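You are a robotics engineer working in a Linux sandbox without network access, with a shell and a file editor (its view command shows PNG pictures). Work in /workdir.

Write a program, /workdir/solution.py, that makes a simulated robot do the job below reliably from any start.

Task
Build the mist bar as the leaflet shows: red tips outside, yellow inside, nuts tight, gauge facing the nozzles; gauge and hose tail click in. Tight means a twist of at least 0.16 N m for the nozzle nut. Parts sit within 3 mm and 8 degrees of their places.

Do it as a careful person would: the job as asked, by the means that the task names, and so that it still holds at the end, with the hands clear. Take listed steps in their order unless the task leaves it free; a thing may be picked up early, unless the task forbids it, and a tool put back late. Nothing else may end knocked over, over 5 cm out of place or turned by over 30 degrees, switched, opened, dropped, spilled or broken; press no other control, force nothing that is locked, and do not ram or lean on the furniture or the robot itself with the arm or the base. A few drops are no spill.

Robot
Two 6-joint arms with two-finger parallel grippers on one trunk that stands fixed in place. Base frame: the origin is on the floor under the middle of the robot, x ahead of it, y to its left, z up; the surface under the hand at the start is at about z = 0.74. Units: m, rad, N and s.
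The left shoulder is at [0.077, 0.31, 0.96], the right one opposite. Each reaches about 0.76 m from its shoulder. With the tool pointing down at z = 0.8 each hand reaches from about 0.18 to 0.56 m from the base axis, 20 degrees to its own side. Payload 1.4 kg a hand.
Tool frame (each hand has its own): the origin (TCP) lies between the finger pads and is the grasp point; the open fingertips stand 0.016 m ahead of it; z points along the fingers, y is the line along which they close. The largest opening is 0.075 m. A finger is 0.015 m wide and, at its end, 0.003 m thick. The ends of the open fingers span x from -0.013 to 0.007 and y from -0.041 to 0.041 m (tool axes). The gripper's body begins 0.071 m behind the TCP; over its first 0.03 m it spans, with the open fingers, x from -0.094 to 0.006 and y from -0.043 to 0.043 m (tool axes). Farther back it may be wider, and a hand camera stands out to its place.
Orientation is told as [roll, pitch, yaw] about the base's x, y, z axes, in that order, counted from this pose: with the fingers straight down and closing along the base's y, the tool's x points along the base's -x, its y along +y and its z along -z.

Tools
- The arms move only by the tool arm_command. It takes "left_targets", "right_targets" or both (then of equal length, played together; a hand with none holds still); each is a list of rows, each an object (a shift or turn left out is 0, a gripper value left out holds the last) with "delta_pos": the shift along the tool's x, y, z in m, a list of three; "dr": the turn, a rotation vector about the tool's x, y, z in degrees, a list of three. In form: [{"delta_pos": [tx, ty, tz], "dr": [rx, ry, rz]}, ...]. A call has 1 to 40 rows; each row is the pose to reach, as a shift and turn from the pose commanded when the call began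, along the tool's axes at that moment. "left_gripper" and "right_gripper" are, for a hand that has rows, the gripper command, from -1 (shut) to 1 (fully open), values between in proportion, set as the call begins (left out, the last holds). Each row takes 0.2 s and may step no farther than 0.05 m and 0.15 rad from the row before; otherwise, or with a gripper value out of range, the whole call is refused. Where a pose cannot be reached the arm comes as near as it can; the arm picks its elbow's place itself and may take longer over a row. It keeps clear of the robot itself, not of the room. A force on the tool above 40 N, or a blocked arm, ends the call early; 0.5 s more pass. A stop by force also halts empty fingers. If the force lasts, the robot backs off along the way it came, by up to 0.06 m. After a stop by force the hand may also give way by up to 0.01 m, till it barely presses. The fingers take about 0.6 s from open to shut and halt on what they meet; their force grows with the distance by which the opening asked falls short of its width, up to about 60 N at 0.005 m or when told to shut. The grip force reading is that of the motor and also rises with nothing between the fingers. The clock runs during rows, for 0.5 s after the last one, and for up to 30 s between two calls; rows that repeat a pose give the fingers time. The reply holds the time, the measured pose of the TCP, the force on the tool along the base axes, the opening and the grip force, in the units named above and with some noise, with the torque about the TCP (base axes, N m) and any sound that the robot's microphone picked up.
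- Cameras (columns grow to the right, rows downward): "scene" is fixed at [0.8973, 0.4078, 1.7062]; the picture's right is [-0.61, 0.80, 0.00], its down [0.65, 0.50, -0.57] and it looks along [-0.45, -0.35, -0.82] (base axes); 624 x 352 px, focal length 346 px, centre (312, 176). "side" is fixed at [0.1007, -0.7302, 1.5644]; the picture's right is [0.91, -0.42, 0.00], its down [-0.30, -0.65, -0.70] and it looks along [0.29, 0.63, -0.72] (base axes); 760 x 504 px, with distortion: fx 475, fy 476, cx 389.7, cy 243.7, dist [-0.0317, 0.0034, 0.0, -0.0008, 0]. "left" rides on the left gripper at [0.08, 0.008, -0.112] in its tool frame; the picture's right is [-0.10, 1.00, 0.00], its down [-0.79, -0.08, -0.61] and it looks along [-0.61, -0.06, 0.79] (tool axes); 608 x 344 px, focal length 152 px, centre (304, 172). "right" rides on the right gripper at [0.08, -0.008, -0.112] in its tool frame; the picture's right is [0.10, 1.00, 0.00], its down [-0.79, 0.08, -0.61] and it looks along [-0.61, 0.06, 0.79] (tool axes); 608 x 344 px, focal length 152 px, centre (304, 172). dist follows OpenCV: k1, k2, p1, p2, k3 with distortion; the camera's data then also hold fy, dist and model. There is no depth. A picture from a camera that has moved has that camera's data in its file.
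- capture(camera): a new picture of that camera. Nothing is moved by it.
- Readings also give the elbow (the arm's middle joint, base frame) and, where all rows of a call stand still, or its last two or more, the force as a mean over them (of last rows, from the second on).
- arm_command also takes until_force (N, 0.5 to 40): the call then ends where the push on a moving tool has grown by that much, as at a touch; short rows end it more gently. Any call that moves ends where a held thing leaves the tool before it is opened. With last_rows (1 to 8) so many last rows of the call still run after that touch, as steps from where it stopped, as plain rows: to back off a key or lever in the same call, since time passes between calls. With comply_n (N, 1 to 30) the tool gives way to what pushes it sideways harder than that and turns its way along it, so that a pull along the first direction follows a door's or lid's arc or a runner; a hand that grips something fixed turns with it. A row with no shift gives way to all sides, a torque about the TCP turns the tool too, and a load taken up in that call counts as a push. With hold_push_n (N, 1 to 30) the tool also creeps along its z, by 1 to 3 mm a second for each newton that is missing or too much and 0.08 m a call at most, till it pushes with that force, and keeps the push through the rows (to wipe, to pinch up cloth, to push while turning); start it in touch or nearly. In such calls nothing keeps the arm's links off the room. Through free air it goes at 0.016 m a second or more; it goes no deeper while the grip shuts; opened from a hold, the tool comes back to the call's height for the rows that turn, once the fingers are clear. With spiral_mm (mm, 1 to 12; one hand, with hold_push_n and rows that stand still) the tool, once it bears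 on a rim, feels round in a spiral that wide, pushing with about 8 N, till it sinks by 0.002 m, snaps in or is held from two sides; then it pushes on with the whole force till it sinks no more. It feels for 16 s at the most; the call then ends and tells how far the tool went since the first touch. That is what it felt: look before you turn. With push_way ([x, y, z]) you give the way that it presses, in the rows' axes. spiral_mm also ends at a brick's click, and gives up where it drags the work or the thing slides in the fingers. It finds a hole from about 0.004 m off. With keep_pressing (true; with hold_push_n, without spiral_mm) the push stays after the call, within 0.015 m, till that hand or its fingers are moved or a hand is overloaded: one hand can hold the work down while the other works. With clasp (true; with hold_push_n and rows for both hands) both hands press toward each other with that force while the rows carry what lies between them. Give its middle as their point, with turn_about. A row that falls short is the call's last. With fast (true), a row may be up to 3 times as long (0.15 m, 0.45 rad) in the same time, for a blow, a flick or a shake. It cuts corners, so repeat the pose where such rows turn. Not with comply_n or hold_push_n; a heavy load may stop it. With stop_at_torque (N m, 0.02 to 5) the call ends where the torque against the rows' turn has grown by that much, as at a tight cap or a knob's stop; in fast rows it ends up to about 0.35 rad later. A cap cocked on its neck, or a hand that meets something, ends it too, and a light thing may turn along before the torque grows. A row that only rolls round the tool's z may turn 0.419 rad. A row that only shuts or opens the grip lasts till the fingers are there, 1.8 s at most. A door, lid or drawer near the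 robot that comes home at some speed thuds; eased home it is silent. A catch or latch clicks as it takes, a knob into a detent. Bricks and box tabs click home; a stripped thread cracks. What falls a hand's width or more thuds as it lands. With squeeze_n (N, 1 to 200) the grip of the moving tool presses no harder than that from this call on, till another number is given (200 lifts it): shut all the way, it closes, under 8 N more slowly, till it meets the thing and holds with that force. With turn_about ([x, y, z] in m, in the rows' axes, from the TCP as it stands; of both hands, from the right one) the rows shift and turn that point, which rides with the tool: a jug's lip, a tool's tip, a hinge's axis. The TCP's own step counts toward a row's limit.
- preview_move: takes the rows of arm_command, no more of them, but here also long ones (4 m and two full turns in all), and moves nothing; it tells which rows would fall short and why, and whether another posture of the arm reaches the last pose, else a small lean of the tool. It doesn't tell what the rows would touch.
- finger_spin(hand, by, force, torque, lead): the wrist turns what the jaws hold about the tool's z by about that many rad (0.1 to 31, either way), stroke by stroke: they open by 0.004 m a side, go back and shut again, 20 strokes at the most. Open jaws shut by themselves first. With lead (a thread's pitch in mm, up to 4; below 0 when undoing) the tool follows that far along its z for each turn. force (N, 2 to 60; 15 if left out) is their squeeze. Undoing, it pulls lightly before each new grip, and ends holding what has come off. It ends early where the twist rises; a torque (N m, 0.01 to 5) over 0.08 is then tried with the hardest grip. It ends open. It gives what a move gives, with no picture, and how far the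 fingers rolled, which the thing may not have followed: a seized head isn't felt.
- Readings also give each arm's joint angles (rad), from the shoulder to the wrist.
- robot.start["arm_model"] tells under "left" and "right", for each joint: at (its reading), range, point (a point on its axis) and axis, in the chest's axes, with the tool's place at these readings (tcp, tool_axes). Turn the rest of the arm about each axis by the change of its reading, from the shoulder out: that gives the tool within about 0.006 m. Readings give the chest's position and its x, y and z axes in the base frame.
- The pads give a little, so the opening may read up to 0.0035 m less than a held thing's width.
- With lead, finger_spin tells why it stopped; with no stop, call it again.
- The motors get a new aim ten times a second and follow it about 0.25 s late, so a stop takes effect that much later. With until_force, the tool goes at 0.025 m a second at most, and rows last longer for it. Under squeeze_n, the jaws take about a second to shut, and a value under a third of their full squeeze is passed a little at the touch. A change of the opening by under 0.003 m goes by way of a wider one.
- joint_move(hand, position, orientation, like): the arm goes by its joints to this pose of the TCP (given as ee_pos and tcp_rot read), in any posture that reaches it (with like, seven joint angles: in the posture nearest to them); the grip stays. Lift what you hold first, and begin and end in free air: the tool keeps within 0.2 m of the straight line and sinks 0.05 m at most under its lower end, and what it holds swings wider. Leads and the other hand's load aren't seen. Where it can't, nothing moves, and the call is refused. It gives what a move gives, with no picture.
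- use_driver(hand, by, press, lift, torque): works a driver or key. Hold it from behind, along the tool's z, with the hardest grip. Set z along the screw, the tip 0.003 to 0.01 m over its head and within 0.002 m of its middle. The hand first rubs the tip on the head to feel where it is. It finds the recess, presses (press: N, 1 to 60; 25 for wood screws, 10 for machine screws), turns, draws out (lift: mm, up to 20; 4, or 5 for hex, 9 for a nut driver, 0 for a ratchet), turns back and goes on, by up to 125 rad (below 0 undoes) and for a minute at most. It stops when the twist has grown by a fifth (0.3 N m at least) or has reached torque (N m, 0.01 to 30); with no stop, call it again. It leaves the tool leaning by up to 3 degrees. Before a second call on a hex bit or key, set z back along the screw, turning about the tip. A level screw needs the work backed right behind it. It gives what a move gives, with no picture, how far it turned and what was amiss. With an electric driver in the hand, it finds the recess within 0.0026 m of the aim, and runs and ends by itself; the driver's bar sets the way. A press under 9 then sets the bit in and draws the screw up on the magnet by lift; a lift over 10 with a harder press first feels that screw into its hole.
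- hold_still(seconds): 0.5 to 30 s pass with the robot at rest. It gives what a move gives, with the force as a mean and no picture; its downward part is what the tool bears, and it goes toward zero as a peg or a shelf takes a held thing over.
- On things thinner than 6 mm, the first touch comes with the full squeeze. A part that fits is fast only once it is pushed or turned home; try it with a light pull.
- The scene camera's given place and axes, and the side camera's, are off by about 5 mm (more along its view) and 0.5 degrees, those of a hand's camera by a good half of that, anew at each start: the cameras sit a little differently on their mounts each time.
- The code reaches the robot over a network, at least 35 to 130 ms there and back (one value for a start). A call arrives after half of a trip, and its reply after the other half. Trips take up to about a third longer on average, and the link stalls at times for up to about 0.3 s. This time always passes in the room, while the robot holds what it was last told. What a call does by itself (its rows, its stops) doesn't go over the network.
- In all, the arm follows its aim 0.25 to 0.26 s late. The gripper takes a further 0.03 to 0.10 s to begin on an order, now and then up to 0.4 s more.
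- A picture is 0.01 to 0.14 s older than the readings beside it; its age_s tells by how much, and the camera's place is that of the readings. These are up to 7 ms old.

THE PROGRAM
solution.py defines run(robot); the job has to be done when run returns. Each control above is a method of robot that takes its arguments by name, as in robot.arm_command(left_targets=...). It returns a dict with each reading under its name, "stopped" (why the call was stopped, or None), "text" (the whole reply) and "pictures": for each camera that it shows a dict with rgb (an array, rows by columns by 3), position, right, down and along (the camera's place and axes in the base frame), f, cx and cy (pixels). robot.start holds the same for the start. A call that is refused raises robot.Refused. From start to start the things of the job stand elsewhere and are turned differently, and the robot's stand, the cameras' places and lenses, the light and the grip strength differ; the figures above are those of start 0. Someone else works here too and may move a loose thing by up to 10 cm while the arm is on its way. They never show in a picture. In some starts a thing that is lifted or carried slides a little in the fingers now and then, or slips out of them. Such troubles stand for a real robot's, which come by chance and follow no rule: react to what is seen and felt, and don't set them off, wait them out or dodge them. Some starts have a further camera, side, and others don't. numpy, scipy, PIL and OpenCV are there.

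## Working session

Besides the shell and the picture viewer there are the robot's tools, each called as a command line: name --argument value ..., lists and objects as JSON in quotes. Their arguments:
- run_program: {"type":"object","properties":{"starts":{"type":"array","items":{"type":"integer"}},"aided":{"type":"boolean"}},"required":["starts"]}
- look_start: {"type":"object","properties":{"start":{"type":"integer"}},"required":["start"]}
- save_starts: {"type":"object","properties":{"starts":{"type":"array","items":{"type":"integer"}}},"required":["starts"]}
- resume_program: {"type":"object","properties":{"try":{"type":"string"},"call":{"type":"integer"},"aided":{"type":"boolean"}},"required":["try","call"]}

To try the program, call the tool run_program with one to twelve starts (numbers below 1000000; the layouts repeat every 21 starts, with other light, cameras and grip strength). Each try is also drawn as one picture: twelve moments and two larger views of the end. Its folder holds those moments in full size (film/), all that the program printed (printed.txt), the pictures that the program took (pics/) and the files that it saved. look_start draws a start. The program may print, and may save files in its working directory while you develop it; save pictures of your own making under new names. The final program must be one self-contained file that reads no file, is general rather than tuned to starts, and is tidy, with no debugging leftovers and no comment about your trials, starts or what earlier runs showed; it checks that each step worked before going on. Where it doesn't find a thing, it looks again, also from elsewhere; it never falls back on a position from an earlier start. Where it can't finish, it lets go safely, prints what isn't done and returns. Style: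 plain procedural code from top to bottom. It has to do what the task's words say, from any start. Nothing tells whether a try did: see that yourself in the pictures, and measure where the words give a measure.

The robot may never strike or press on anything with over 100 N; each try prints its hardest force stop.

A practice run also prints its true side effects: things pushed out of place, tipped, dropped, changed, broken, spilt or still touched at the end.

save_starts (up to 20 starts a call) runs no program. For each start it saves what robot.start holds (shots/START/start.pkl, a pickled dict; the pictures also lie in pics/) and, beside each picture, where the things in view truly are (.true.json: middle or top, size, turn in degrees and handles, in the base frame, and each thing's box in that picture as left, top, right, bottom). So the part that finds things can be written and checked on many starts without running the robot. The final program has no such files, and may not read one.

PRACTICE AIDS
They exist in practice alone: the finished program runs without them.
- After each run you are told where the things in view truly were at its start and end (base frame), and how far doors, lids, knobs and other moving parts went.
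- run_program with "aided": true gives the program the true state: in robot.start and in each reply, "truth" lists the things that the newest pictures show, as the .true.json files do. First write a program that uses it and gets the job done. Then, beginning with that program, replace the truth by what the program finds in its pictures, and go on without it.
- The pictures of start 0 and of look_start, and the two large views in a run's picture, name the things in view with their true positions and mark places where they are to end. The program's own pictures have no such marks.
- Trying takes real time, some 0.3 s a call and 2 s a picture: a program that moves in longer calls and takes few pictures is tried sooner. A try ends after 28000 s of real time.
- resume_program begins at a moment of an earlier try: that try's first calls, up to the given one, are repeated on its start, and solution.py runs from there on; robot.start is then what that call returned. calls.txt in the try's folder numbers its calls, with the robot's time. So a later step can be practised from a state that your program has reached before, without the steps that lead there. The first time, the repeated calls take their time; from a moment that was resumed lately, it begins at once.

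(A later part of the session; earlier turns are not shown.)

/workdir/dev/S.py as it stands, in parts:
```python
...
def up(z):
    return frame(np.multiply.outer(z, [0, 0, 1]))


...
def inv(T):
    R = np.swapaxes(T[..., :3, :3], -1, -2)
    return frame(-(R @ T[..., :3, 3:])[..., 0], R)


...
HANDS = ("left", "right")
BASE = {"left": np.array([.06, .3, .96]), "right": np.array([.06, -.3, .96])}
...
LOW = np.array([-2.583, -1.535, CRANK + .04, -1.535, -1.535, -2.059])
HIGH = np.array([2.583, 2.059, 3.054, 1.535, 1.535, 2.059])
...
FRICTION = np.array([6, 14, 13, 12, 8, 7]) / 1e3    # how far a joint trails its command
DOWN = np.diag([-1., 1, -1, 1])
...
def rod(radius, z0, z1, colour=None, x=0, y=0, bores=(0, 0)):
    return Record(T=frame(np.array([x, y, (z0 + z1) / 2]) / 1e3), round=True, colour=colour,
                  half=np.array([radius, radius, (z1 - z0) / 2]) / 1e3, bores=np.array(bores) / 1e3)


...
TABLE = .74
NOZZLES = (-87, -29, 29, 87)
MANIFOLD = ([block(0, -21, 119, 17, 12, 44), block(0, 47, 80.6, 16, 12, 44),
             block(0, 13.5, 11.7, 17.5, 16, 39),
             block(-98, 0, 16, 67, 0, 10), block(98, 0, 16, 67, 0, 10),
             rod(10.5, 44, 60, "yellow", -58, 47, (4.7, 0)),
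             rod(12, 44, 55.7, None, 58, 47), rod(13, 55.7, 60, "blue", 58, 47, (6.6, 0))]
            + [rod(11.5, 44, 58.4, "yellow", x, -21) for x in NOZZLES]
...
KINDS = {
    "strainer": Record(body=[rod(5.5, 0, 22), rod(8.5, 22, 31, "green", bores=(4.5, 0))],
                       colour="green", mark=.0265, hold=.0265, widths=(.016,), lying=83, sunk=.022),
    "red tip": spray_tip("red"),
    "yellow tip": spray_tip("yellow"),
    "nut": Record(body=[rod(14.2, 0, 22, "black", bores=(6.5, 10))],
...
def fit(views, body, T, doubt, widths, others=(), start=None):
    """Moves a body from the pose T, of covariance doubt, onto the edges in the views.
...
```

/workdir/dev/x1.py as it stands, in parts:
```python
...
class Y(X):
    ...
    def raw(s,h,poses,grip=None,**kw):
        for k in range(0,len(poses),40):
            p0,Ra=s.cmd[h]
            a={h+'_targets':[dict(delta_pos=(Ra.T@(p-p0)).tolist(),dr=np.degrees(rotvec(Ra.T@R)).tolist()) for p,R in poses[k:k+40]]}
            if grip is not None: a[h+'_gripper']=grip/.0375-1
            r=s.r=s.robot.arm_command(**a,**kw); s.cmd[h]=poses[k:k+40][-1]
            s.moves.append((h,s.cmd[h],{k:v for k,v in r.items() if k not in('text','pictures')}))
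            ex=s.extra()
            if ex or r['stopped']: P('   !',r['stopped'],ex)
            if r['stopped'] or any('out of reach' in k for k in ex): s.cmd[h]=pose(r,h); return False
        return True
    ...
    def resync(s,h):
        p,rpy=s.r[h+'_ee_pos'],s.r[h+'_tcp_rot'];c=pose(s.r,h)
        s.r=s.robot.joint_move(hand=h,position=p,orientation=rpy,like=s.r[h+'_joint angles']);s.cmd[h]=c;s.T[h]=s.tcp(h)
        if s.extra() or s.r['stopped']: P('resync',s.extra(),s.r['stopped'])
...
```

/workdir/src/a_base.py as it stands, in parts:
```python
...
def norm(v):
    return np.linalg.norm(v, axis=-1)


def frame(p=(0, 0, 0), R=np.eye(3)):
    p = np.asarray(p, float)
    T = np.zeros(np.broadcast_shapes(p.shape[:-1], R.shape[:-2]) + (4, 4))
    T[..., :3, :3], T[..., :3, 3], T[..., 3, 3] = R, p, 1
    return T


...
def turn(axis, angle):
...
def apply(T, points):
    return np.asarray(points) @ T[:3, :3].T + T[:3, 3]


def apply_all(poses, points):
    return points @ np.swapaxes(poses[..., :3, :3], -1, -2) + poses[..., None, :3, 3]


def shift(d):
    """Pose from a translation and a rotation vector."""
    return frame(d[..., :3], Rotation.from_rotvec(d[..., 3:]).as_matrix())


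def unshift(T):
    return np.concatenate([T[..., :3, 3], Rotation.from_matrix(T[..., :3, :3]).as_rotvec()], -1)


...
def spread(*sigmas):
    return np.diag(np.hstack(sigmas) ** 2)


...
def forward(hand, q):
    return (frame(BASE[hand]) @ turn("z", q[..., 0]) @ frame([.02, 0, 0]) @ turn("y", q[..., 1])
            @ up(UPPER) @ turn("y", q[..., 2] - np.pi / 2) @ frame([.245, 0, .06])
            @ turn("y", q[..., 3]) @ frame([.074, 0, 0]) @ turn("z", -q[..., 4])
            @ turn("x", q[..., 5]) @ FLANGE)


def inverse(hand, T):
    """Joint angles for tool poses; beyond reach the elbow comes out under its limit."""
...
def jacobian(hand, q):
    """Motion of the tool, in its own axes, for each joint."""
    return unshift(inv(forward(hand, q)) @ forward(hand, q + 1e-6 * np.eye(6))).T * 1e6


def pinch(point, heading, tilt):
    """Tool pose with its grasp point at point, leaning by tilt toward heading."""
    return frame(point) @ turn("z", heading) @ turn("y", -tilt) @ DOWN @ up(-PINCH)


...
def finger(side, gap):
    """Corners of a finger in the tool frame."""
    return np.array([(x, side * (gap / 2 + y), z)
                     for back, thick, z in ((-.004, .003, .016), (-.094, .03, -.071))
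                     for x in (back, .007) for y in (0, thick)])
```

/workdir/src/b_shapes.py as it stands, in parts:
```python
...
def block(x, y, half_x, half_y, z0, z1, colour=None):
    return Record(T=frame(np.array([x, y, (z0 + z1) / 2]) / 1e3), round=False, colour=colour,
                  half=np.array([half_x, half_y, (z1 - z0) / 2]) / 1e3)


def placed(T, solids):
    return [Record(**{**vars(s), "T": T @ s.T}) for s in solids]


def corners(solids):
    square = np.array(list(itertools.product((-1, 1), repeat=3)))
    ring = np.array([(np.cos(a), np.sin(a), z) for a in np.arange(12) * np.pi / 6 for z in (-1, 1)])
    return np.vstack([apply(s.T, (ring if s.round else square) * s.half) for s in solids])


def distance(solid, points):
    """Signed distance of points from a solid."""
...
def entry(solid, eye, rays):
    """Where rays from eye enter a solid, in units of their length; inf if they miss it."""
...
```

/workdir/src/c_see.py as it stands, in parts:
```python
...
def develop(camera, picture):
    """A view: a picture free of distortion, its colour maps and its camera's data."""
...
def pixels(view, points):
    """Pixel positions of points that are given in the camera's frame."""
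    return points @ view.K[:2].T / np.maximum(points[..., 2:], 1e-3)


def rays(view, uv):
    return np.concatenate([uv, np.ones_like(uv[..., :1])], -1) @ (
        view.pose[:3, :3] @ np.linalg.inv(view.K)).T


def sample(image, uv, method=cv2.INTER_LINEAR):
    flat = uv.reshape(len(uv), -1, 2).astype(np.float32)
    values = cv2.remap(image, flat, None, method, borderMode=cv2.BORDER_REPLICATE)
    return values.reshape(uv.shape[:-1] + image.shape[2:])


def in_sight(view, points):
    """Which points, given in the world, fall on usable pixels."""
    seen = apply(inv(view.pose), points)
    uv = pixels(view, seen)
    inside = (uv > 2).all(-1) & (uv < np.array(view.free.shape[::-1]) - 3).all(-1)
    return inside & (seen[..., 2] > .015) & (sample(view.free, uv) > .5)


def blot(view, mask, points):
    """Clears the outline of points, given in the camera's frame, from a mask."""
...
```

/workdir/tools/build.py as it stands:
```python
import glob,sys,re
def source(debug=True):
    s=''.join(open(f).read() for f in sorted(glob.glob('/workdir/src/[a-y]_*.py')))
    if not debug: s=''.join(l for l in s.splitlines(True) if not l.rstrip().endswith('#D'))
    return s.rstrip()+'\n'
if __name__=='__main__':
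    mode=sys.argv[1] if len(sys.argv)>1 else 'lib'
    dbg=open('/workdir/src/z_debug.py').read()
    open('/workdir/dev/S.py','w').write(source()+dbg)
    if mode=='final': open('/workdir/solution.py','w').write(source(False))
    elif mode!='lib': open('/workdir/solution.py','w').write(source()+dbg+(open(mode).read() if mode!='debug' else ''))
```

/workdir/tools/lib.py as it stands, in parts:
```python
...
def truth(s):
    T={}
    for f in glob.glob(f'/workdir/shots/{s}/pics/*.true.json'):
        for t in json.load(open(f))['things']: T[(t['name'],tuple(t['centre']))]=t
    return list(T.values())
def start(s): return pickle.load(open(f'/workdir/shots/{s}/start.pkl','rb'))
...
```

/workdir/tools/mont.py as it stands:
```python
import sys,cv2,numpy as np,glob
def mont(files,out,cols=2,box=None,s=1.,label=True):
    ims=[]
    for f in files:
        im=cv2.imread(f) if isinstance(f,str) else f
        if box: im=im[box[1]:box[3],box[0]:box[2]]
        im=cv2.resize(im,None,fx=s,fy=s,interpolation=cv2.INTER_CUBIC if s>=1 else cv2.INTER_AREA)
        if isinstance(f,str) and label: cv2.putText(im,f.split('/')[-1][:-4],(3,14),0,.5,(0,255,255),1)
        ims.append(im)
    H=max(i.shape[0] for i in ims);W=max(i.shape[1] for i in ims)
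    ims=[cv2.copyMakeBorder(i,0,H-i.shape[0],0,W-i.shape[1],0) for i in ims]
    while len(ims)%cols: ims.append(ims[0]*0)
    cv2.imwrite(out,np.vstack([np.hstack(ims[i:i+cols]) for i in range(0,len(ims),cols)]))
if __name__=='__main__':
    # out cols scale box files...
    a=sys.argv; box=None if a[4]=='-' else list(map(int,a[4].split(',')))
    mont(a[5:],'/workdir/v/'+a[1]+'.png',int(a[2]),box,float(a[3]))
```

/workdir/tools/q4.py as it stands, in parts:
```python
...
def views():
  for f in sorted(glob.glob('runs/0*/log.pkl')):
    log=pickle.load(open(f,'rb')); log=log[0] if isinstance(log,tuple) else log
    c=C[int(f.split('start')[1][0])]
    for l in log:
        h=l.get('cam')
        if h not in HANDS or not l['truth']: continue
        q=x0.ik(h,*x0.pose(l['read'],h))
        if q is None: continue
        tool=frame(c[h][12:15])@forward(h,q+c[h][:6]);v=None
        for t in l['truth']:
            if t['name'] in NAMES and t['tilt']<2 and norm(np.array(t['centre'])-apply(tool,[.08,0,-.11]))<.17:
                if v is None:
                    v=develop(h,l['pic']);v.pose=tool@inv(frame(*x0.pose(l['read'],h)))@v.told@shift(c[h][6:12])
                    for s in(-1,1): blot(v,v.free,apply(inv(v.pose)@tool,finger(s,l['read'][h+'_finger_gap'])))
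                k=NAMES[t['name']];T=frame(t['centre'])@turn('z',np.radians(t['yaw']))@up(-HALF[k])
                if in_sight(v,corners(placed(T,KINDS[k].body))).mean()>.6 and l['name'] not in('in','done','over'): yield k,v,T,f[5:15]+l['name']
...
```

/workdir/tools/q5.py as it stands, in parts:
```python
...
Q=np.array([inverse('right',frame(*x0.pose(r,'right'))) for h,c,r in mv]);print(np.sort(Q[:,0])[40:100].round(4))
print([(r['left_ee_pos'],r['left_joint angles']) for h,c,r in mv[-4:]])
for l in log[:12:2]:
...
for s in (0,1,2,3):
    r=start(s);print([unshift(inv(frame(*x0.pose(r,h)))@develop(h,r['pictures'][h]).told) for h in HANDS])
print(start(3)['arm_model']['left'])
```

```bash
cd /workdir/src; cat > d_calib.py <<'E'
# ---------------------------------------------------------------- calibration
# One Kalman filter holds, for each arm, its joint offsets, base offset and camera mount;
# the mounts of the fixed cameras; and the manifold's place and turn on the table.

SLOT = {"left": slice(0, 15), "right": slice(15, 30), "scene": slice(30, 36),
        "side": slice(36, 42), "manifold": slice(42, 45)}
ARM_DOUBT = np.repeat([.013, .055, .014, .003, .005], 3)
CAMERA_DOUBT = np.repeat([.008, .01], 3)
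PLACE_DOUBT = np.array([.2, .2, 1])
SHAKE = np.repeat([.0007, .004], 3)                 # of a hand camera, from view to view
MARKS = np.array([(x, -21, 55) for x in NOZZLES] + [(-58, 47, 55), (58, 47, 58)]) / 1e3
MARK_COLOURS = ["yellow"] * 5 + ["blue"]


def tool_pose(x, hand, q):
    error = x[..., SLOT[hand]]
    return frame(error[..., 6:9]) @ forward(hand, q + error[..., :6])


def joints_for(w, hand, T):
    error = w.x[SLOT[hand]]
    return inverse(hand, frame(-error[6:9]) @ T) - error[:6]


def tool(w, hand):
    return tool_pose(w.x, hand, w.arm[hand].q)


def camera_pose(x, view):
    T = tool_pose(x, view.camera, view.q) @ view.mount if view.camera in HANDS else view.told
    return T @ shift(x[..., SLOT[view.camera]][..., -6:])


def manifold_pose(x):
    place = x[..., SLOT["manifold"]]
    return frame(place * [1, 1, 0] + [0, 0, TABLE]) @ turn("z", place[..., 2])


def blobs(view, colour):
    mask = (view.maps[colour] * view.free > .5).astype(np.uint8)
    _, _, stats, middles = cv2.connectedComponentsWithStats(
        cv2.morphologyEx(mask, cv2.MORPH_CLOSE, np.ones((3, 3))))
    return middles[1:][stats[1:, cv2.CC_STAT_AREA] >= 4]


def on_level(view, uv, z):
    d = rays(view, uv)
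    return view.pose[:3, 3] + d * (z - view.pose[2, 3]) / np.minimum(d[..., 2:], -1e-3)


def spot_manifold(view):
    """Rough poses of the manifold, from the pattern of its brass and blue ports."""
    uv = [blobs(view, colour) for colour in MARK_COLOURS]
    spots = [on_level(view, u, TABLE + MARKS[0, 2]) @ [1, 1j, 0] for u in uv]
    marks, guesses = MARKS @ [1, 1j, 0], []
    if not all(map(len, spots)):
        return []
    for i, j in itertools.combinations(range(6), 2):
        gain = (spots[j] - spots[i][:, None]) / (marks[j] - marks[i])
        for a, b in np.argwhere(np.abs(np.abs(gain) - 1.05) < .35):
            misses = [np.abs(spots[k] - spots[i][a] - gain[a, b] * (marks[k] - marks[i]))
                      for k in range(6)]
            trust = np.exp(-(np.array([m.min() for m in misses]) / .01) ** 2)
            if trust.sum() > 3.6:
                guesses.append((trust, np.array([u[m.argmin()] for u, m in zip(uv, misses)]),
                                spots[i][a] - gain[a, b] * marks[i], np.angle(gain[a, b])))
    poses = []
    for trust, seen, middle, yaw in sorted(guesses, key=lambda g: -g[0].sum())[:20]:
        T, d = frame([middle.real, middle.imag, TABLE]) @ turn("z", yaw), np.zeros(6)
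        prior = np.linalg.inv(spread(.1, .1, .02, .06, .06, .3))
        for _ in range(4):
            near = inv(view.pose) @ T @ shift(d + 1e-6 * np.eye(7, 6))
            e = ((pixels(view, apply_all(near, MARKS)) - seen) * trust[:, None]).reshape(7, -1)
            J = (e[:6] - e[6]).T * 1e6
            d -= np.linalg.solve(J.T @ J + prior, J.T @ e[6] + prior @ d)
        if all(np.abs(T @ shift(d) - other).max() > .1 for other in poses):
            poses.append(T @ shift(d))
    return poses[:3]


def expectation(w, x, view):
    """The manifold's pose in a view, its Jacobian in the filter's state, and its covariance."""
    states = x + 1e-6 * np.eye(len(x) + 1, len(x))
    seen = inv(camera_pose(states, view)) @ manifold_pose(states)
    H = unshift(inv(seen[-1]) @ seen[:-1]).T * 1e6
    shake = H[:, SLOT[view.camera]][:, -6:] * SHAKE
    return seen[-1], H, H @ w.P @ H.T + shake @ shake.T


def calibrate(w, view, search=False):
    """Measures the manifold in a view and updates the filter; False if it is not made out."""
    view.pose = camera_pose(w.x, view)
    state, place = w.x.copy(), SLOT["manifold"]
    w.P[place, place] += spread(.0003, .0003, .001)
    doubt = expectation(w, state, view)[2]
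    tries = [(manifold_pose(state), doubt)]
    tries += [(T, spread([.01] * 3, [.05] * 3)) for T in (spot_manifold(view) if search else [])]
    best = Record(score=.3, T=None)
    for T, prior in tries:
        if in_sight(view, apply(T, MARKS)).sum() < 3:
            continue
        found = fit([view], MANIFOLD, T, prior, (3, 2, 1.2, .7), placed(T, fitted_solids(w)))
        marks = apply(found.T, MARKS)
        uv = pixels(view, apply(inv(view.pose), marks))
        there = np.array([sample(cv2.dilate(view.maps[c], np.ones((7, 7))), u[None])[0] > .5
                          for c, u in zip(MARK_COLOURS, uv)])[in_sight(view, marks)]
        if found.score > best.score + .02 and there.sum() >= max(2, .6 * len(there)):
            best = found
    if best.T is None:
        log("   cal", view.camera, "none")  #D
        return False
    seen, step = inv(view.pose) @ best.T, unshift(inv(manifold_pose(state)) @ best.T)
    log("   cal", view.camera, "%.2f" % best.score, best.count, (step * 1e3).round(1), "chi %.0f" % (step @ np.linalg.solve(doubt, step)))  #D
    if step @ np.linalg.solve(doubt + best.doubt, step) > 60:
        state[place] = *best.T[:2, 3], np.arctan2(best.T[1, 0], best.T[0, 0])
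        w.P[place], w.P[:, place] = 0, 0
        w.P[place, place] = spread(PLACE_DOUBT)
    w.x = state
    for _ in range(3):
        expected, H, doubt = expectation(w, w.x, view)
        gain = w.P @ H.T @ np.linalg.inv(doubt + 3 * best.doubt)
        w.x = state + gain @ (unshift(inv(expected) @ seen) + H @ (w.x - state))
    w.P -= gain @ H @ w.P
    w.P = (w.P + w.P.T) / 2
    view.pose = camera_pose(w.x, view)
    view.manifold = view.pose @ seen
    return True


def fitted_solids(w):
    """The parts that are in their ports, in the manifold's frame."""
    return [s for kind, seat in w.fitted.values() for s in placed(seat, KINDS[kind].body)]


E
cat > e_move.py <<'E'
# ---------------------------------------------------------------- moving

TRUNK = [block(0, 0, 135, 420, 860, 905), rod(70, 0, 1500)] + [
    rod(50, 905, 1000, None, 60, y) for y in (-300, 300)]
RUN_UP = np.array([.012, 0, 0, 0, .015, .015])
SIDE = {"left": 1, "right": -1}


def hand_shape(w, hand, gap, load=True):
    """Spheres that outline a hand with its camera and its load: rows of x, y, z, radius."""
    spheres = []
    for side, s in itertools.product((-1, 1), (0, .07, .16, .28, .43, .6, .8, 1)):
        tip, root = finger(side, gap).reshape(2, 2, 2, 3)
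        back, front = tip + s * (root - tip)
        spheres += [(*p, .004 * s) for p in np.linspace(back, front, int(3 + 4 * s)).reshape(-1, 3)]
    spheres += [(x, y, -.085, .017) for x in (-.08, -.056, -.032, -.008) for y in (-.03, 0, .03)]
    spheres += [(-.044, 0, z, .038) for z in (-.11, -.14, -.17)]
    spheres += [(x, 0, -.112, .012) for x in (0, .02, .04, .06)]
    spheres += [(.088, .008 * SIDE[hand], -.122, .02)]
    part = w.arm[hand].part
    if load and part:
        spheres += [(*p, 0) for p in corners(placed(part.grasp, KINDS[part.kind].body))]
    return np.array(spheres)


def obstacles(w, without=None):
    solids = TRUNK + w.furniture + placed(manifold_pose(w.x), MANIFOLD + fitted_solids(w))
    return solids + [s for p in w.parts if p is not without for s in placed(p.T, KINDS[p.kind].body)]


def clearance(poses, shape, solids):
    """Free room, up to 3 cm, round a shape at each of the poses."""
    points = apply_all(poses, shape[:, :3]).reshape(-1, 3)
    order = np.argsort(points[:, 1])
    ys, room = points[order, 1], points[:, 2] - TABLE
    for solid in solids:
        middle, reach = solid.T[:3, 3], np.abs(solid.T[:3, :3]) @ solid.half + .06
        near = order[slice(*np.searchsorted(ys, [middle[1] - reach[1], middle[1] + reach[1]]))]
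        near = near[(np.abs(points[near] - middle) < reach).all(1)]
        if len(near):
            room[near] = np.minimum(room[near], distance(solid, points[near]))
    return np.minimum((room.reshape(*poses.shape[:-2], len(shape)) - shape[:, 3]).min(-1), .03)


def leeway(q):
    """How far joint angles are from their limits."""
    return np.minimum(q - LOW, HIGH - q).min(-1)


def explain(hand, told, q):
    """The joint angles near the coarse reading q that give the finer reading of the pose."""
    scale = np.repeat([1e4, 2.5e3], 3)
    J = jacobian(hand, q) * scale[:, None]
    error = unshift(inv(forward(hand, q)) @ told) * scale
    return q + np.linalg.solve(J.T @ J + np.eye(6) / .0015 ** 2, J.T @ error)


def read(w, reply):
    w.reply = reply
    w.heard += str(reply.get("heard") or "")
    for hand, arm in w.arm.items():
        q = np.array(reply[hand + "_joint angles"])[[0, 1, 3, 4, 5, 6]] - [0, 0, 0, 0, np.pi / 2, 0]
        q[[0, 4, 5]] *= -SIDE[hand]
        turned = Rotation.from_euler("xyz", reply[hand + "_tcp_rot"]).as_matrix()
        arm.told = frame(reply[hand + "_ee_pos"], turned) @ DOWN
        arm.q, arm.gap = explain(hand, arm.told, q), reply[hand + "_finger_gap"]


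def command(w, hand, aims, opening=None, **options):
    """Sends joint aims as rows; False if the arm was stopped or fell short."""
    arm, rows = w.arm[hand], []
    for a, b in zip([arm.aim] + list(aims), aims):
        for n in itertools.count(1):
            q = np.clip(np.linspace(a, b, n + 1), LOW + .002, HIGH - .002)
            T = forward(hand, q)
            steps = unshift(inv(T[:-1]) @ T[1:])
            if norm(steps[:, :3]).max() < .04 and norm(steps[:, 3:]).max() < .135:
                break
        rows += list(q[1:])
    if opening is not None:
        options[hand + "_gripper"] = opening / .0375 - 1
    for k in range(0, len(rows), 40):
        q = np.array(rows[k:k + 40])
        options[hand + "_targets"] = [
            {"delta_pos": d[:3].tolist(), "dr": np.degrees(d[3:]).tolist()}
            for d in unshift(inv(forward(hand, arm.aim)) @ forward(hand, q))]
        read(w, w.robot.arm_command(**options))
        arm.aim = q[-1]
        note_call(w, hand, options)  #D
        if w.reply["stopped"] or any("out of reach" in key for key in w.reply):
            arm.aim, arm.adrift = arm.q, True
            return False
    return True


def anchor(w, hand):
    """Makes the commanded pose known again, as it is not after a stop."""
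    arm, reply = w.arm[hand], w.reply
    aim = arm.q
    T = forward(hand, aim) @ DOWN
    try:
        read(w, w.robot.joint_move(
            hand=hand, position=T[:3, 3].tolist(), like=list(reply[hand + "_joint angles"]),
            orientation=Rotation.from_matrix(T[:3, :3]).as_euler("xyz").tolist()))
        arm.aim, arm.adrift = aim, bool(w.reply["stopped"])
    except w.robot.Refused:
        arm.adrift = True
    log("   anchor", hand, arm.adrift, ((arm.q - aim) * 1e3).round(1))  #D


def follow(w, hand, path, opening=None, learn=0., **options):
    """Leads the joints along a path, each aimed ahead by as much as it is known to trail."""
    arm = w.arm[hand]
    lead, last, way, aims = arm.aim - arm.q, arm.q, np.full(6, -1), []
    for q in path:
        moves = np.abs(q - last) > 7e-4
        way = np.where(moves, q > last, way)
        lead = np.where(moves, arm.trail[way, range(6)], lead)
        last = np.where(moves, q, last)
        aims.append(q + lead)
    arrived = command(w, hand, aims, opening, **options)
    note_follow(w, hand, path, lead, way, learn)  #D
    if arrived:
        j = np.flatnonzero(way >= 0)
        arm.trail[way[j], j] = np.clip(lead + learn * np.clip(path[-1] - arm.q, -.01, .01), -.04, .04)[j]
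    return arrived


def within_limits(w, hand, poses):
    return list(np.clip(joints_for(w, hand, poses), LOW, HIGH))


def vertical(w, hand, T, z0, z1, step):
    """Joint path from z0 to z1 above the pose T."""
    heights = np.linspace(z0, z1, int(np.ceil(abs(z1 - z0) / step + 1e-6)) + 1)[1:]
    return within_limits(w, hand, up(heights) @ T)


def run_up(w, hand, T):
    """A short joint path into T that always takes up the joints' play from the same side."""
    shares = np.array([1, 1, .66, .33, 0])
    return list(within_limits(w, hand, up(.007 * shares) @ T) + np.outer(shares, RUN_UP))


def rise(w, hand, height, opening=None, step=.01):
    return follow(w, hand, vertical(w, hand, tool(w, hand), 0, height, step), opening)


def grip(w, hand, opening, rows=3, **options):
    command(w, hand, [w.arm[hand].aim] * rows, opening, **options)
    return w.arm[hand].gap


def raised(w, hand, q, height):
    """Joint angles that lift the tool from where q has it, drawn in if it must be."""
    T = tool_pose(w.x, hand, q)
    back = np.outer([0, .01, .03, .06, .1], [-np.cos(q[0]), -np.sin(q[0]), 0])
    options = joints_for(w, hand, frame(back) @ up(height) @ T)
    return np.clip(options[np.argmax(options[:, 2] >= min(q[2], LOW[2]) - 1e-6)], LOW, HIGH)


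def travel(w, hand, T, opening=None):
    """Takes a hand to the pose T along the lowest way that is clear."""
    arm = w.arm[hand]
    if w.busy not in (None, hand):
        park(w, w.busy)
    w.busy = hand
    if arm.adrift:
        anchor(w, hand)
    ending, solids = run_up(w, hand, T), obstacles(w)
    shape, ways = hand_shape(w, hand, max(arm.gap, opening or 0)), []
    ends = np.array([arm.q, ending[0]])
    poses = tool_pose(w.x, hand, ends)
    need = min(.016, clearance(poses, shape, solids).min() - .002)
    for level in poses[:, 2, 3].min() + np.array([0, .02, .04, .06, .08, .11, .15, .2]):
        a, b = (raised(w, hand, q, max(0, level - z)) for q, z in zip(ends, poses[:, 2, 3]))
        tucked = np.r_[(a[0] + b[0]) / 2, 0, 1.7, .9, 0, 0]
        for way in ([a, a, b], [a, a, tucked, b])[:1 + (len(ways) > 4)]:
            stops = [arm.q] + way + ending[:1]
            dense = np.vstack([np.linspace(p, q, int(np.abs(p - q).max() / .025) + 2)
                               for p, q in zip(stops, stops[1:])])
            ways.append((clearance(tool_pose(w.x, hand, dense), shape, solids).min(), way))
        room, way = max(ways, key=lambda entry: entry[0])
        if room >= need:
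            break
    if room < max(need, .002): log("   TIGHT way", hand, round(room, 4), round(need, 4))  #D
    return follow(w, hand, way[1:] + ending[1:] if np.allclose(way[-1], ending[0], atol=1e-3)
                  else way + ending, opening, learn=.3)


def watch_pose(hand, swing, radius, height, tilt):
    swing *= SIDE[hand]
    return pinch([*BASE[hand][:2] + radius * np.array([np.cos(swing), np.sin(swing)]),
                  TABLE + height], swing, tilt)


def park(w, hand):
    travel(w, hand, watch_pose(hand, .7, .26, .21, .1))
    w.busy = None


def look(w, camera, search=False):
    """Takes a picture, and refines the calibration if the manifold shows in it."""
    view = develop(camera, w.robot.capture(camera=camera)["pictures"][camera])
    view.manifold, view.bare = None, view.free
    if camera in HANDS:
        arm = w.arm[camera]
        view.mount = arm.mount
        view.q = arm.q = explain(camera, view.told @ inv(arm.mount), arm.q)
        from_tool = inv(camera_pose(w.x, view)) @ tool(w, camera)
        palm = corners([block(-44, 0, 52, 55, -100, -69), rod(33, -140, -100, None, -44)])
        for points in (finger(-1, arm.gap), finger(1, arm.gap), palm):
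            blot(view, view.bare, apply(from_tool, points))
        view.free = cv2.erode(view.bare, np.ones((7, 7)))
        for solid in placed(arm.part.grasp, KINDS[arm.part.kind].body) if arm.part else []:
            blot(view, view.free, apply(from_tool, corners([solid])))
    note_view(w, view)  #D
    calibrate(w, view, search)
    return view


E
cat > y_run.py <<'E'
# ---------------------------------------------------------------- the job

def begin(robot):
    """The program's picture of the world, before it has looked round."""
    w = Record(robot=robot, x=np.zeros(45), furniture=[], parts=[], fitted={}, busy=None, heard="",
               P=spread(ARM_DOUBT, ARM_DOUBT, CAMERA_DOUBT, CAMERA_DOUBT, PLACE_DOUBT),
               fixed=[c for c in ("scene", "side") if c in robot.start["pictures"]],
               arm={hand: Record(trail=np.array([-FRICTION, FRICTION]), part=None, adrift=True)
                    for hand in HANDS})
    w.x[SLOT["manifold"]] = -5                      # out of the way until it has been seen
    read(w, robot.start)
    for hand, arm in w.arm.items():
        arm.aim = arm.q
        arm.mount = inv(arm.told) @ develop(hand, robot.start["pictures"][hand]).told
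    return w


E
cat > z_debug.py <<'E'


# ======================================================== debugging only
import pickle, time, traceback, sys
np.set_printoptions(precision=4, suppress=True, linewidth=200)
DBG = Record(views=[], calls=[], follows=[], truth=[], clock=0., t0=time.time(), out=None, quiet=False, name='', tl=[])
TRUE_NAMES = {'nozzle strainer': 'strainer', 'red spray tip': 'red tip', 'yellow spray tip': 'yellow tip', 'nozzle nut': 'nut', 'hose tail': 'hose tail', 'pressure gauge': 'gauge'}
HALF = {'strainer': .0155, 'red tip': .009, 'yellow tip': .009, 'nut': .011, 'hose tail': .028, 'gauge': .0395}

def log(*a):
    if DBG.quiet: return
    print('%4.0f' % DBG.clock, *a, file=DBG.out or sys.stdout, flush=True)

class Spy:
    def __init__(s, robot):
        s.robot = robot; s.start = robot.start; s.Refused = robot.Refused
        DBG.truth = robot.start.get('truth') or []; DBG.out = open('out.txt', 'w'); DBG.t0 = time.time()
    def __getattr__(s, name):
        def call(**k):
            r = getattr(s.robot, name)(**k)
            DBG.truth = r.get('truth') or DBG.truth; DBG.clock = r.get('clock', DBG.clock)
            return r
        return call

def note_call(w, hand, options):
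    r = w.reply
    ex = {k: v for k, v in r.items() if not k.startswith(('left_', 'right_', 'chest', 'text', 'truth', 'pictures', 'clock', 'stop')) and 'allow a turn' not in k}
    if ex or r['stopped']: log('   !', hand, r['stopped'], ex, r[hand + '_ft_force'])
    DBG.calls.append(dict(hand=hand, aim=w.arm[hand].aim, q=w.arm[hand].q, clock=r['clock'], F=r[hand + '_ft_force'], M=r[hand + '_torque'], gap=w.arm[hand].gap))

def note_follow(w, hand, path, lead, way, learn):
    DBG.follows.append(dict(hand=hand, path=np.array(path), lead=lead, way=way, learn=learn, q=w.arm[hand].q, clock=DBG.clock))

def note_view(w, view):
    view.index = len(DBG.views)
    d = {k: v for k, v in vars(view).items() if k not in ('rgb', 'tones', 'maps', 'free', 'bare')}
    d.update(png=cv2.imencode('.png', view.rgb)[1], free=np.packbits(view.free > .5), bare=np.packbits(view.bare > .5), truth=DBG.truth, clock=DBG.clock, x=w.x.copy(), P=w.P.astype(np.float32), name=sys._getframe(2).f_code.co_name, fitted=dict(w.fitted), parts=[(p.kind, p.T) for p in w.parts], furniture=w.furniture)
    if view.camera in HANDS:
        a = w.arm[view.camera]; d.update(aim=a.aim, gap=a.gap, held=(a.part.kind, a.part.grasp) if a.part else None)
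    DBG.views.append(d)

def dump():
    pickle.dump(dict(views=DBG.views, calls=DBG.calls, follows=DBG.follows), open('dbg.pkl', 'wb'))
    print('sim %.0f s, real %.0f s, cpu %.0f s, %d views, %d calls' % (DBG.clock, time.time() - DBG.t0, time.process_time(), len(DBG.views), len(DBG.calls)))
E
cat > ../dev/m_survey.py <<'E'

def run(robot):
    w = begin(Spy(robot))
    try:
        for hand in HANDS: park(w, hand)
        for c in w.fixed: look(w, c, True)
        for hand in HANDS:
            for a in [(s,.27,.22,.08) for s in (.7,.25,-.25,-.75)]+[(s,.45,.19,.38) for s in (-.7,-.3,.1,.55)]:
                travel(w, hand, watch_pose(hand,*a), .01); look(w, hand, True)
        print(w.x[42:], [(t['centre'],np.radians(t['yaw']).round(3)) for t in robot.start['truth'] if 'manif' in t['name']])
    finally: dump()
E
cat > ../tools/mock0.py <<'E'
from lib import *
class R:
    class Refused(Exception): pass
    def __init__(s,k):
        s.start=start(k);s.r=dict(s.start);s.start['truth']=truth(k)
    def pose(s,h): return frame(s.r[h+'_ee_pos'],Rotation.from_euler('xyz',s.r[h+'_tcp_rot']).as_matrix())@DOWN
    def arm_command(s,**k):
        h='left' if 'left_targets' in k else 'right';d=k[h+'_targets'][-1]
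        T=s.pose(h)@shift(np.r_[d['delta_pos'],np.radians(d['dr'])]);q=inverse(h,T);print(h,len(k[h+'_targets']),q,leeway(q))
        q[[0,4,5]]*=-SIDE[h];q[4]+=np.pi/2
        s.r={**s.r,h+'_ee_pos':T[:3,3],h+'_tcp_rot':Rotation.from_matrix((T@DOWN)[:3,:3]).as_euler('xyz'),h+'_joint angles':np.insert(q,2,0),'stopped':None};return s.r
    def joint_move(s,**k): return {**s.r,'stopped':None}
    def capture(s,camera): return s.start
exec(open('dev/m_survey.py').read().replace('look(w, hand, True)','look(w,hand)'))
import os;os.chdir('/tmp');run(R(0));print(open('out.txt').read()[:900])
E
cd ..; python tools/build.py dev/m_survey.py; python tools/mock0.py
```

```text
left 11 [ 0.6941  0.0416  1.8732  1.142  -0.0079 -0.0069] 0.39298744124322993
right 14 [-0.7061  0.0412  1.8736  1.1417 -0.008  -0.0071] 0.39329583911385324
left 6 [ 0.6958  0.0936  1.774   1.2062 -0.0055 -0.0048] 0.32879837476918494
left 9 [ 0.2472  0.0685  1.7711  1.2088 -0.0038 -0.0033] 0.32617592455363686
left 9 [-0.2519  0.0903  1.7692  1.2107 -0.0026 -0.0022] 0.32433448303747037
left 9 [-0.7513  0.0877  1.7678  1.212  -0.0018 -0.0016] 0.3230482881425556
left 10 [-0.701   0.5     1.3664  0.8994 -0.0012 -0.0013] 0.6355970211032341
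left 10 [-0.3007  0.499   1.3655  0.9001 -0.0009 -0.0009] 0.6349243832473394
left 10 [ 0.0995  0.4983  1.3649  0.9005 -0.0007 -0.0006] 0.6344575185275473
left 11 [ 0.5496  0.4978  1.3645  0.9009 -0.0005 -0.0005] 0.6341376128711059
left 10 [ 0.6997  0.0284  1.8611  1.1532 -0.0004 -0.0003] 0.3817713619591456
right 6 [-0.7042  0.0933  1.7744  1.2059 -0.0056 -0.005 ] 0.32911333102491214
right 9 [-0.253   0.0902  1.7715  1.2086 -0.0039 -0.0035] 0.3263959062830333
right 9 [ 0.2479  0.0878  1.7694  1.2105 -0.0027 -0.0024] 0.3244946261720638
right 9 [ 0.7486  0.0681  1.7679  1.2118 -0.0019 -0.0017] 0.3231621370241753
right 10 [ 0.699   0.5     1.3664  0.8993 -0.0013 -0.0012] 0.6356912390782206
right 10 [ 0.2993  0.4989  1.3656  0.9    -0.001  -0.0008] 0.6350110422586451
right 10 [-0.1005  0.4981  1.3651  0.9005 -0.0007 -0.0006] 0.6345315024060921
right 10 [-0.5504  0.4976  1.3646  0.9008 -0.0005 -0.0004] 0.6341931023174132
[ 0.52    0.0034 -1.5605] [([0.515, -0.003, 0.775], np.float64(-1.553))]
sim 0 s, real 2 s, cpu 2 s, 18 views, 19 calls
   0    anchor left False [0. 0. 0. 0. 0. 0.]
   0    ! left None {'arm_model': {'left': {'at': [-0.53739, 0.09983, 0.0, 1.73713, 1.29643, 1.58109, -0.53285], 'range': [[-2.58309, 3.01942], [-1.53589, 2.05949], [0.0, 0.0], [0.03491, 3.05433], [-1.53589, 1.53589], [0.03491, 3.10669], [-2.05949, 2.05949]], 'point': [[0.06, 0.3, -0.0409], [0.0772, 0.3102, 0.0], [0.0772, 0.3102, 0.0], [0.0998, 0.3237, 0.2627], [0.3164, 0.4528, 0.2561], [0.3509, 0.4733, 0.1824], [0.317, 0.4536, 0.1468]], 'axis': [[0.0, 0.0, -1.0], [-0.5119, 0.859, 0.0], [0.0, 0.0, 0.0], [-0.5119, 0.859, 0.0], [-0.5119, 0.859, 0.0], [0.859, 0.5119, 0.0081], [-0.0017, -0.013, 0.9999]], 'slides': [False, False, False, False, False, False, False], 'tcp': [0.2732, 0.4551, 0.0157], 'tool_axes':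 [[-1.0, -0.0047, -0.0017], [-0.0047, 0.9999, 0.013], [0.0017, 0.013, -0.9999]]}, 'right': {'at': [0.47456, 0.15568, 0.0, 1.66487, 1.31319, 
```

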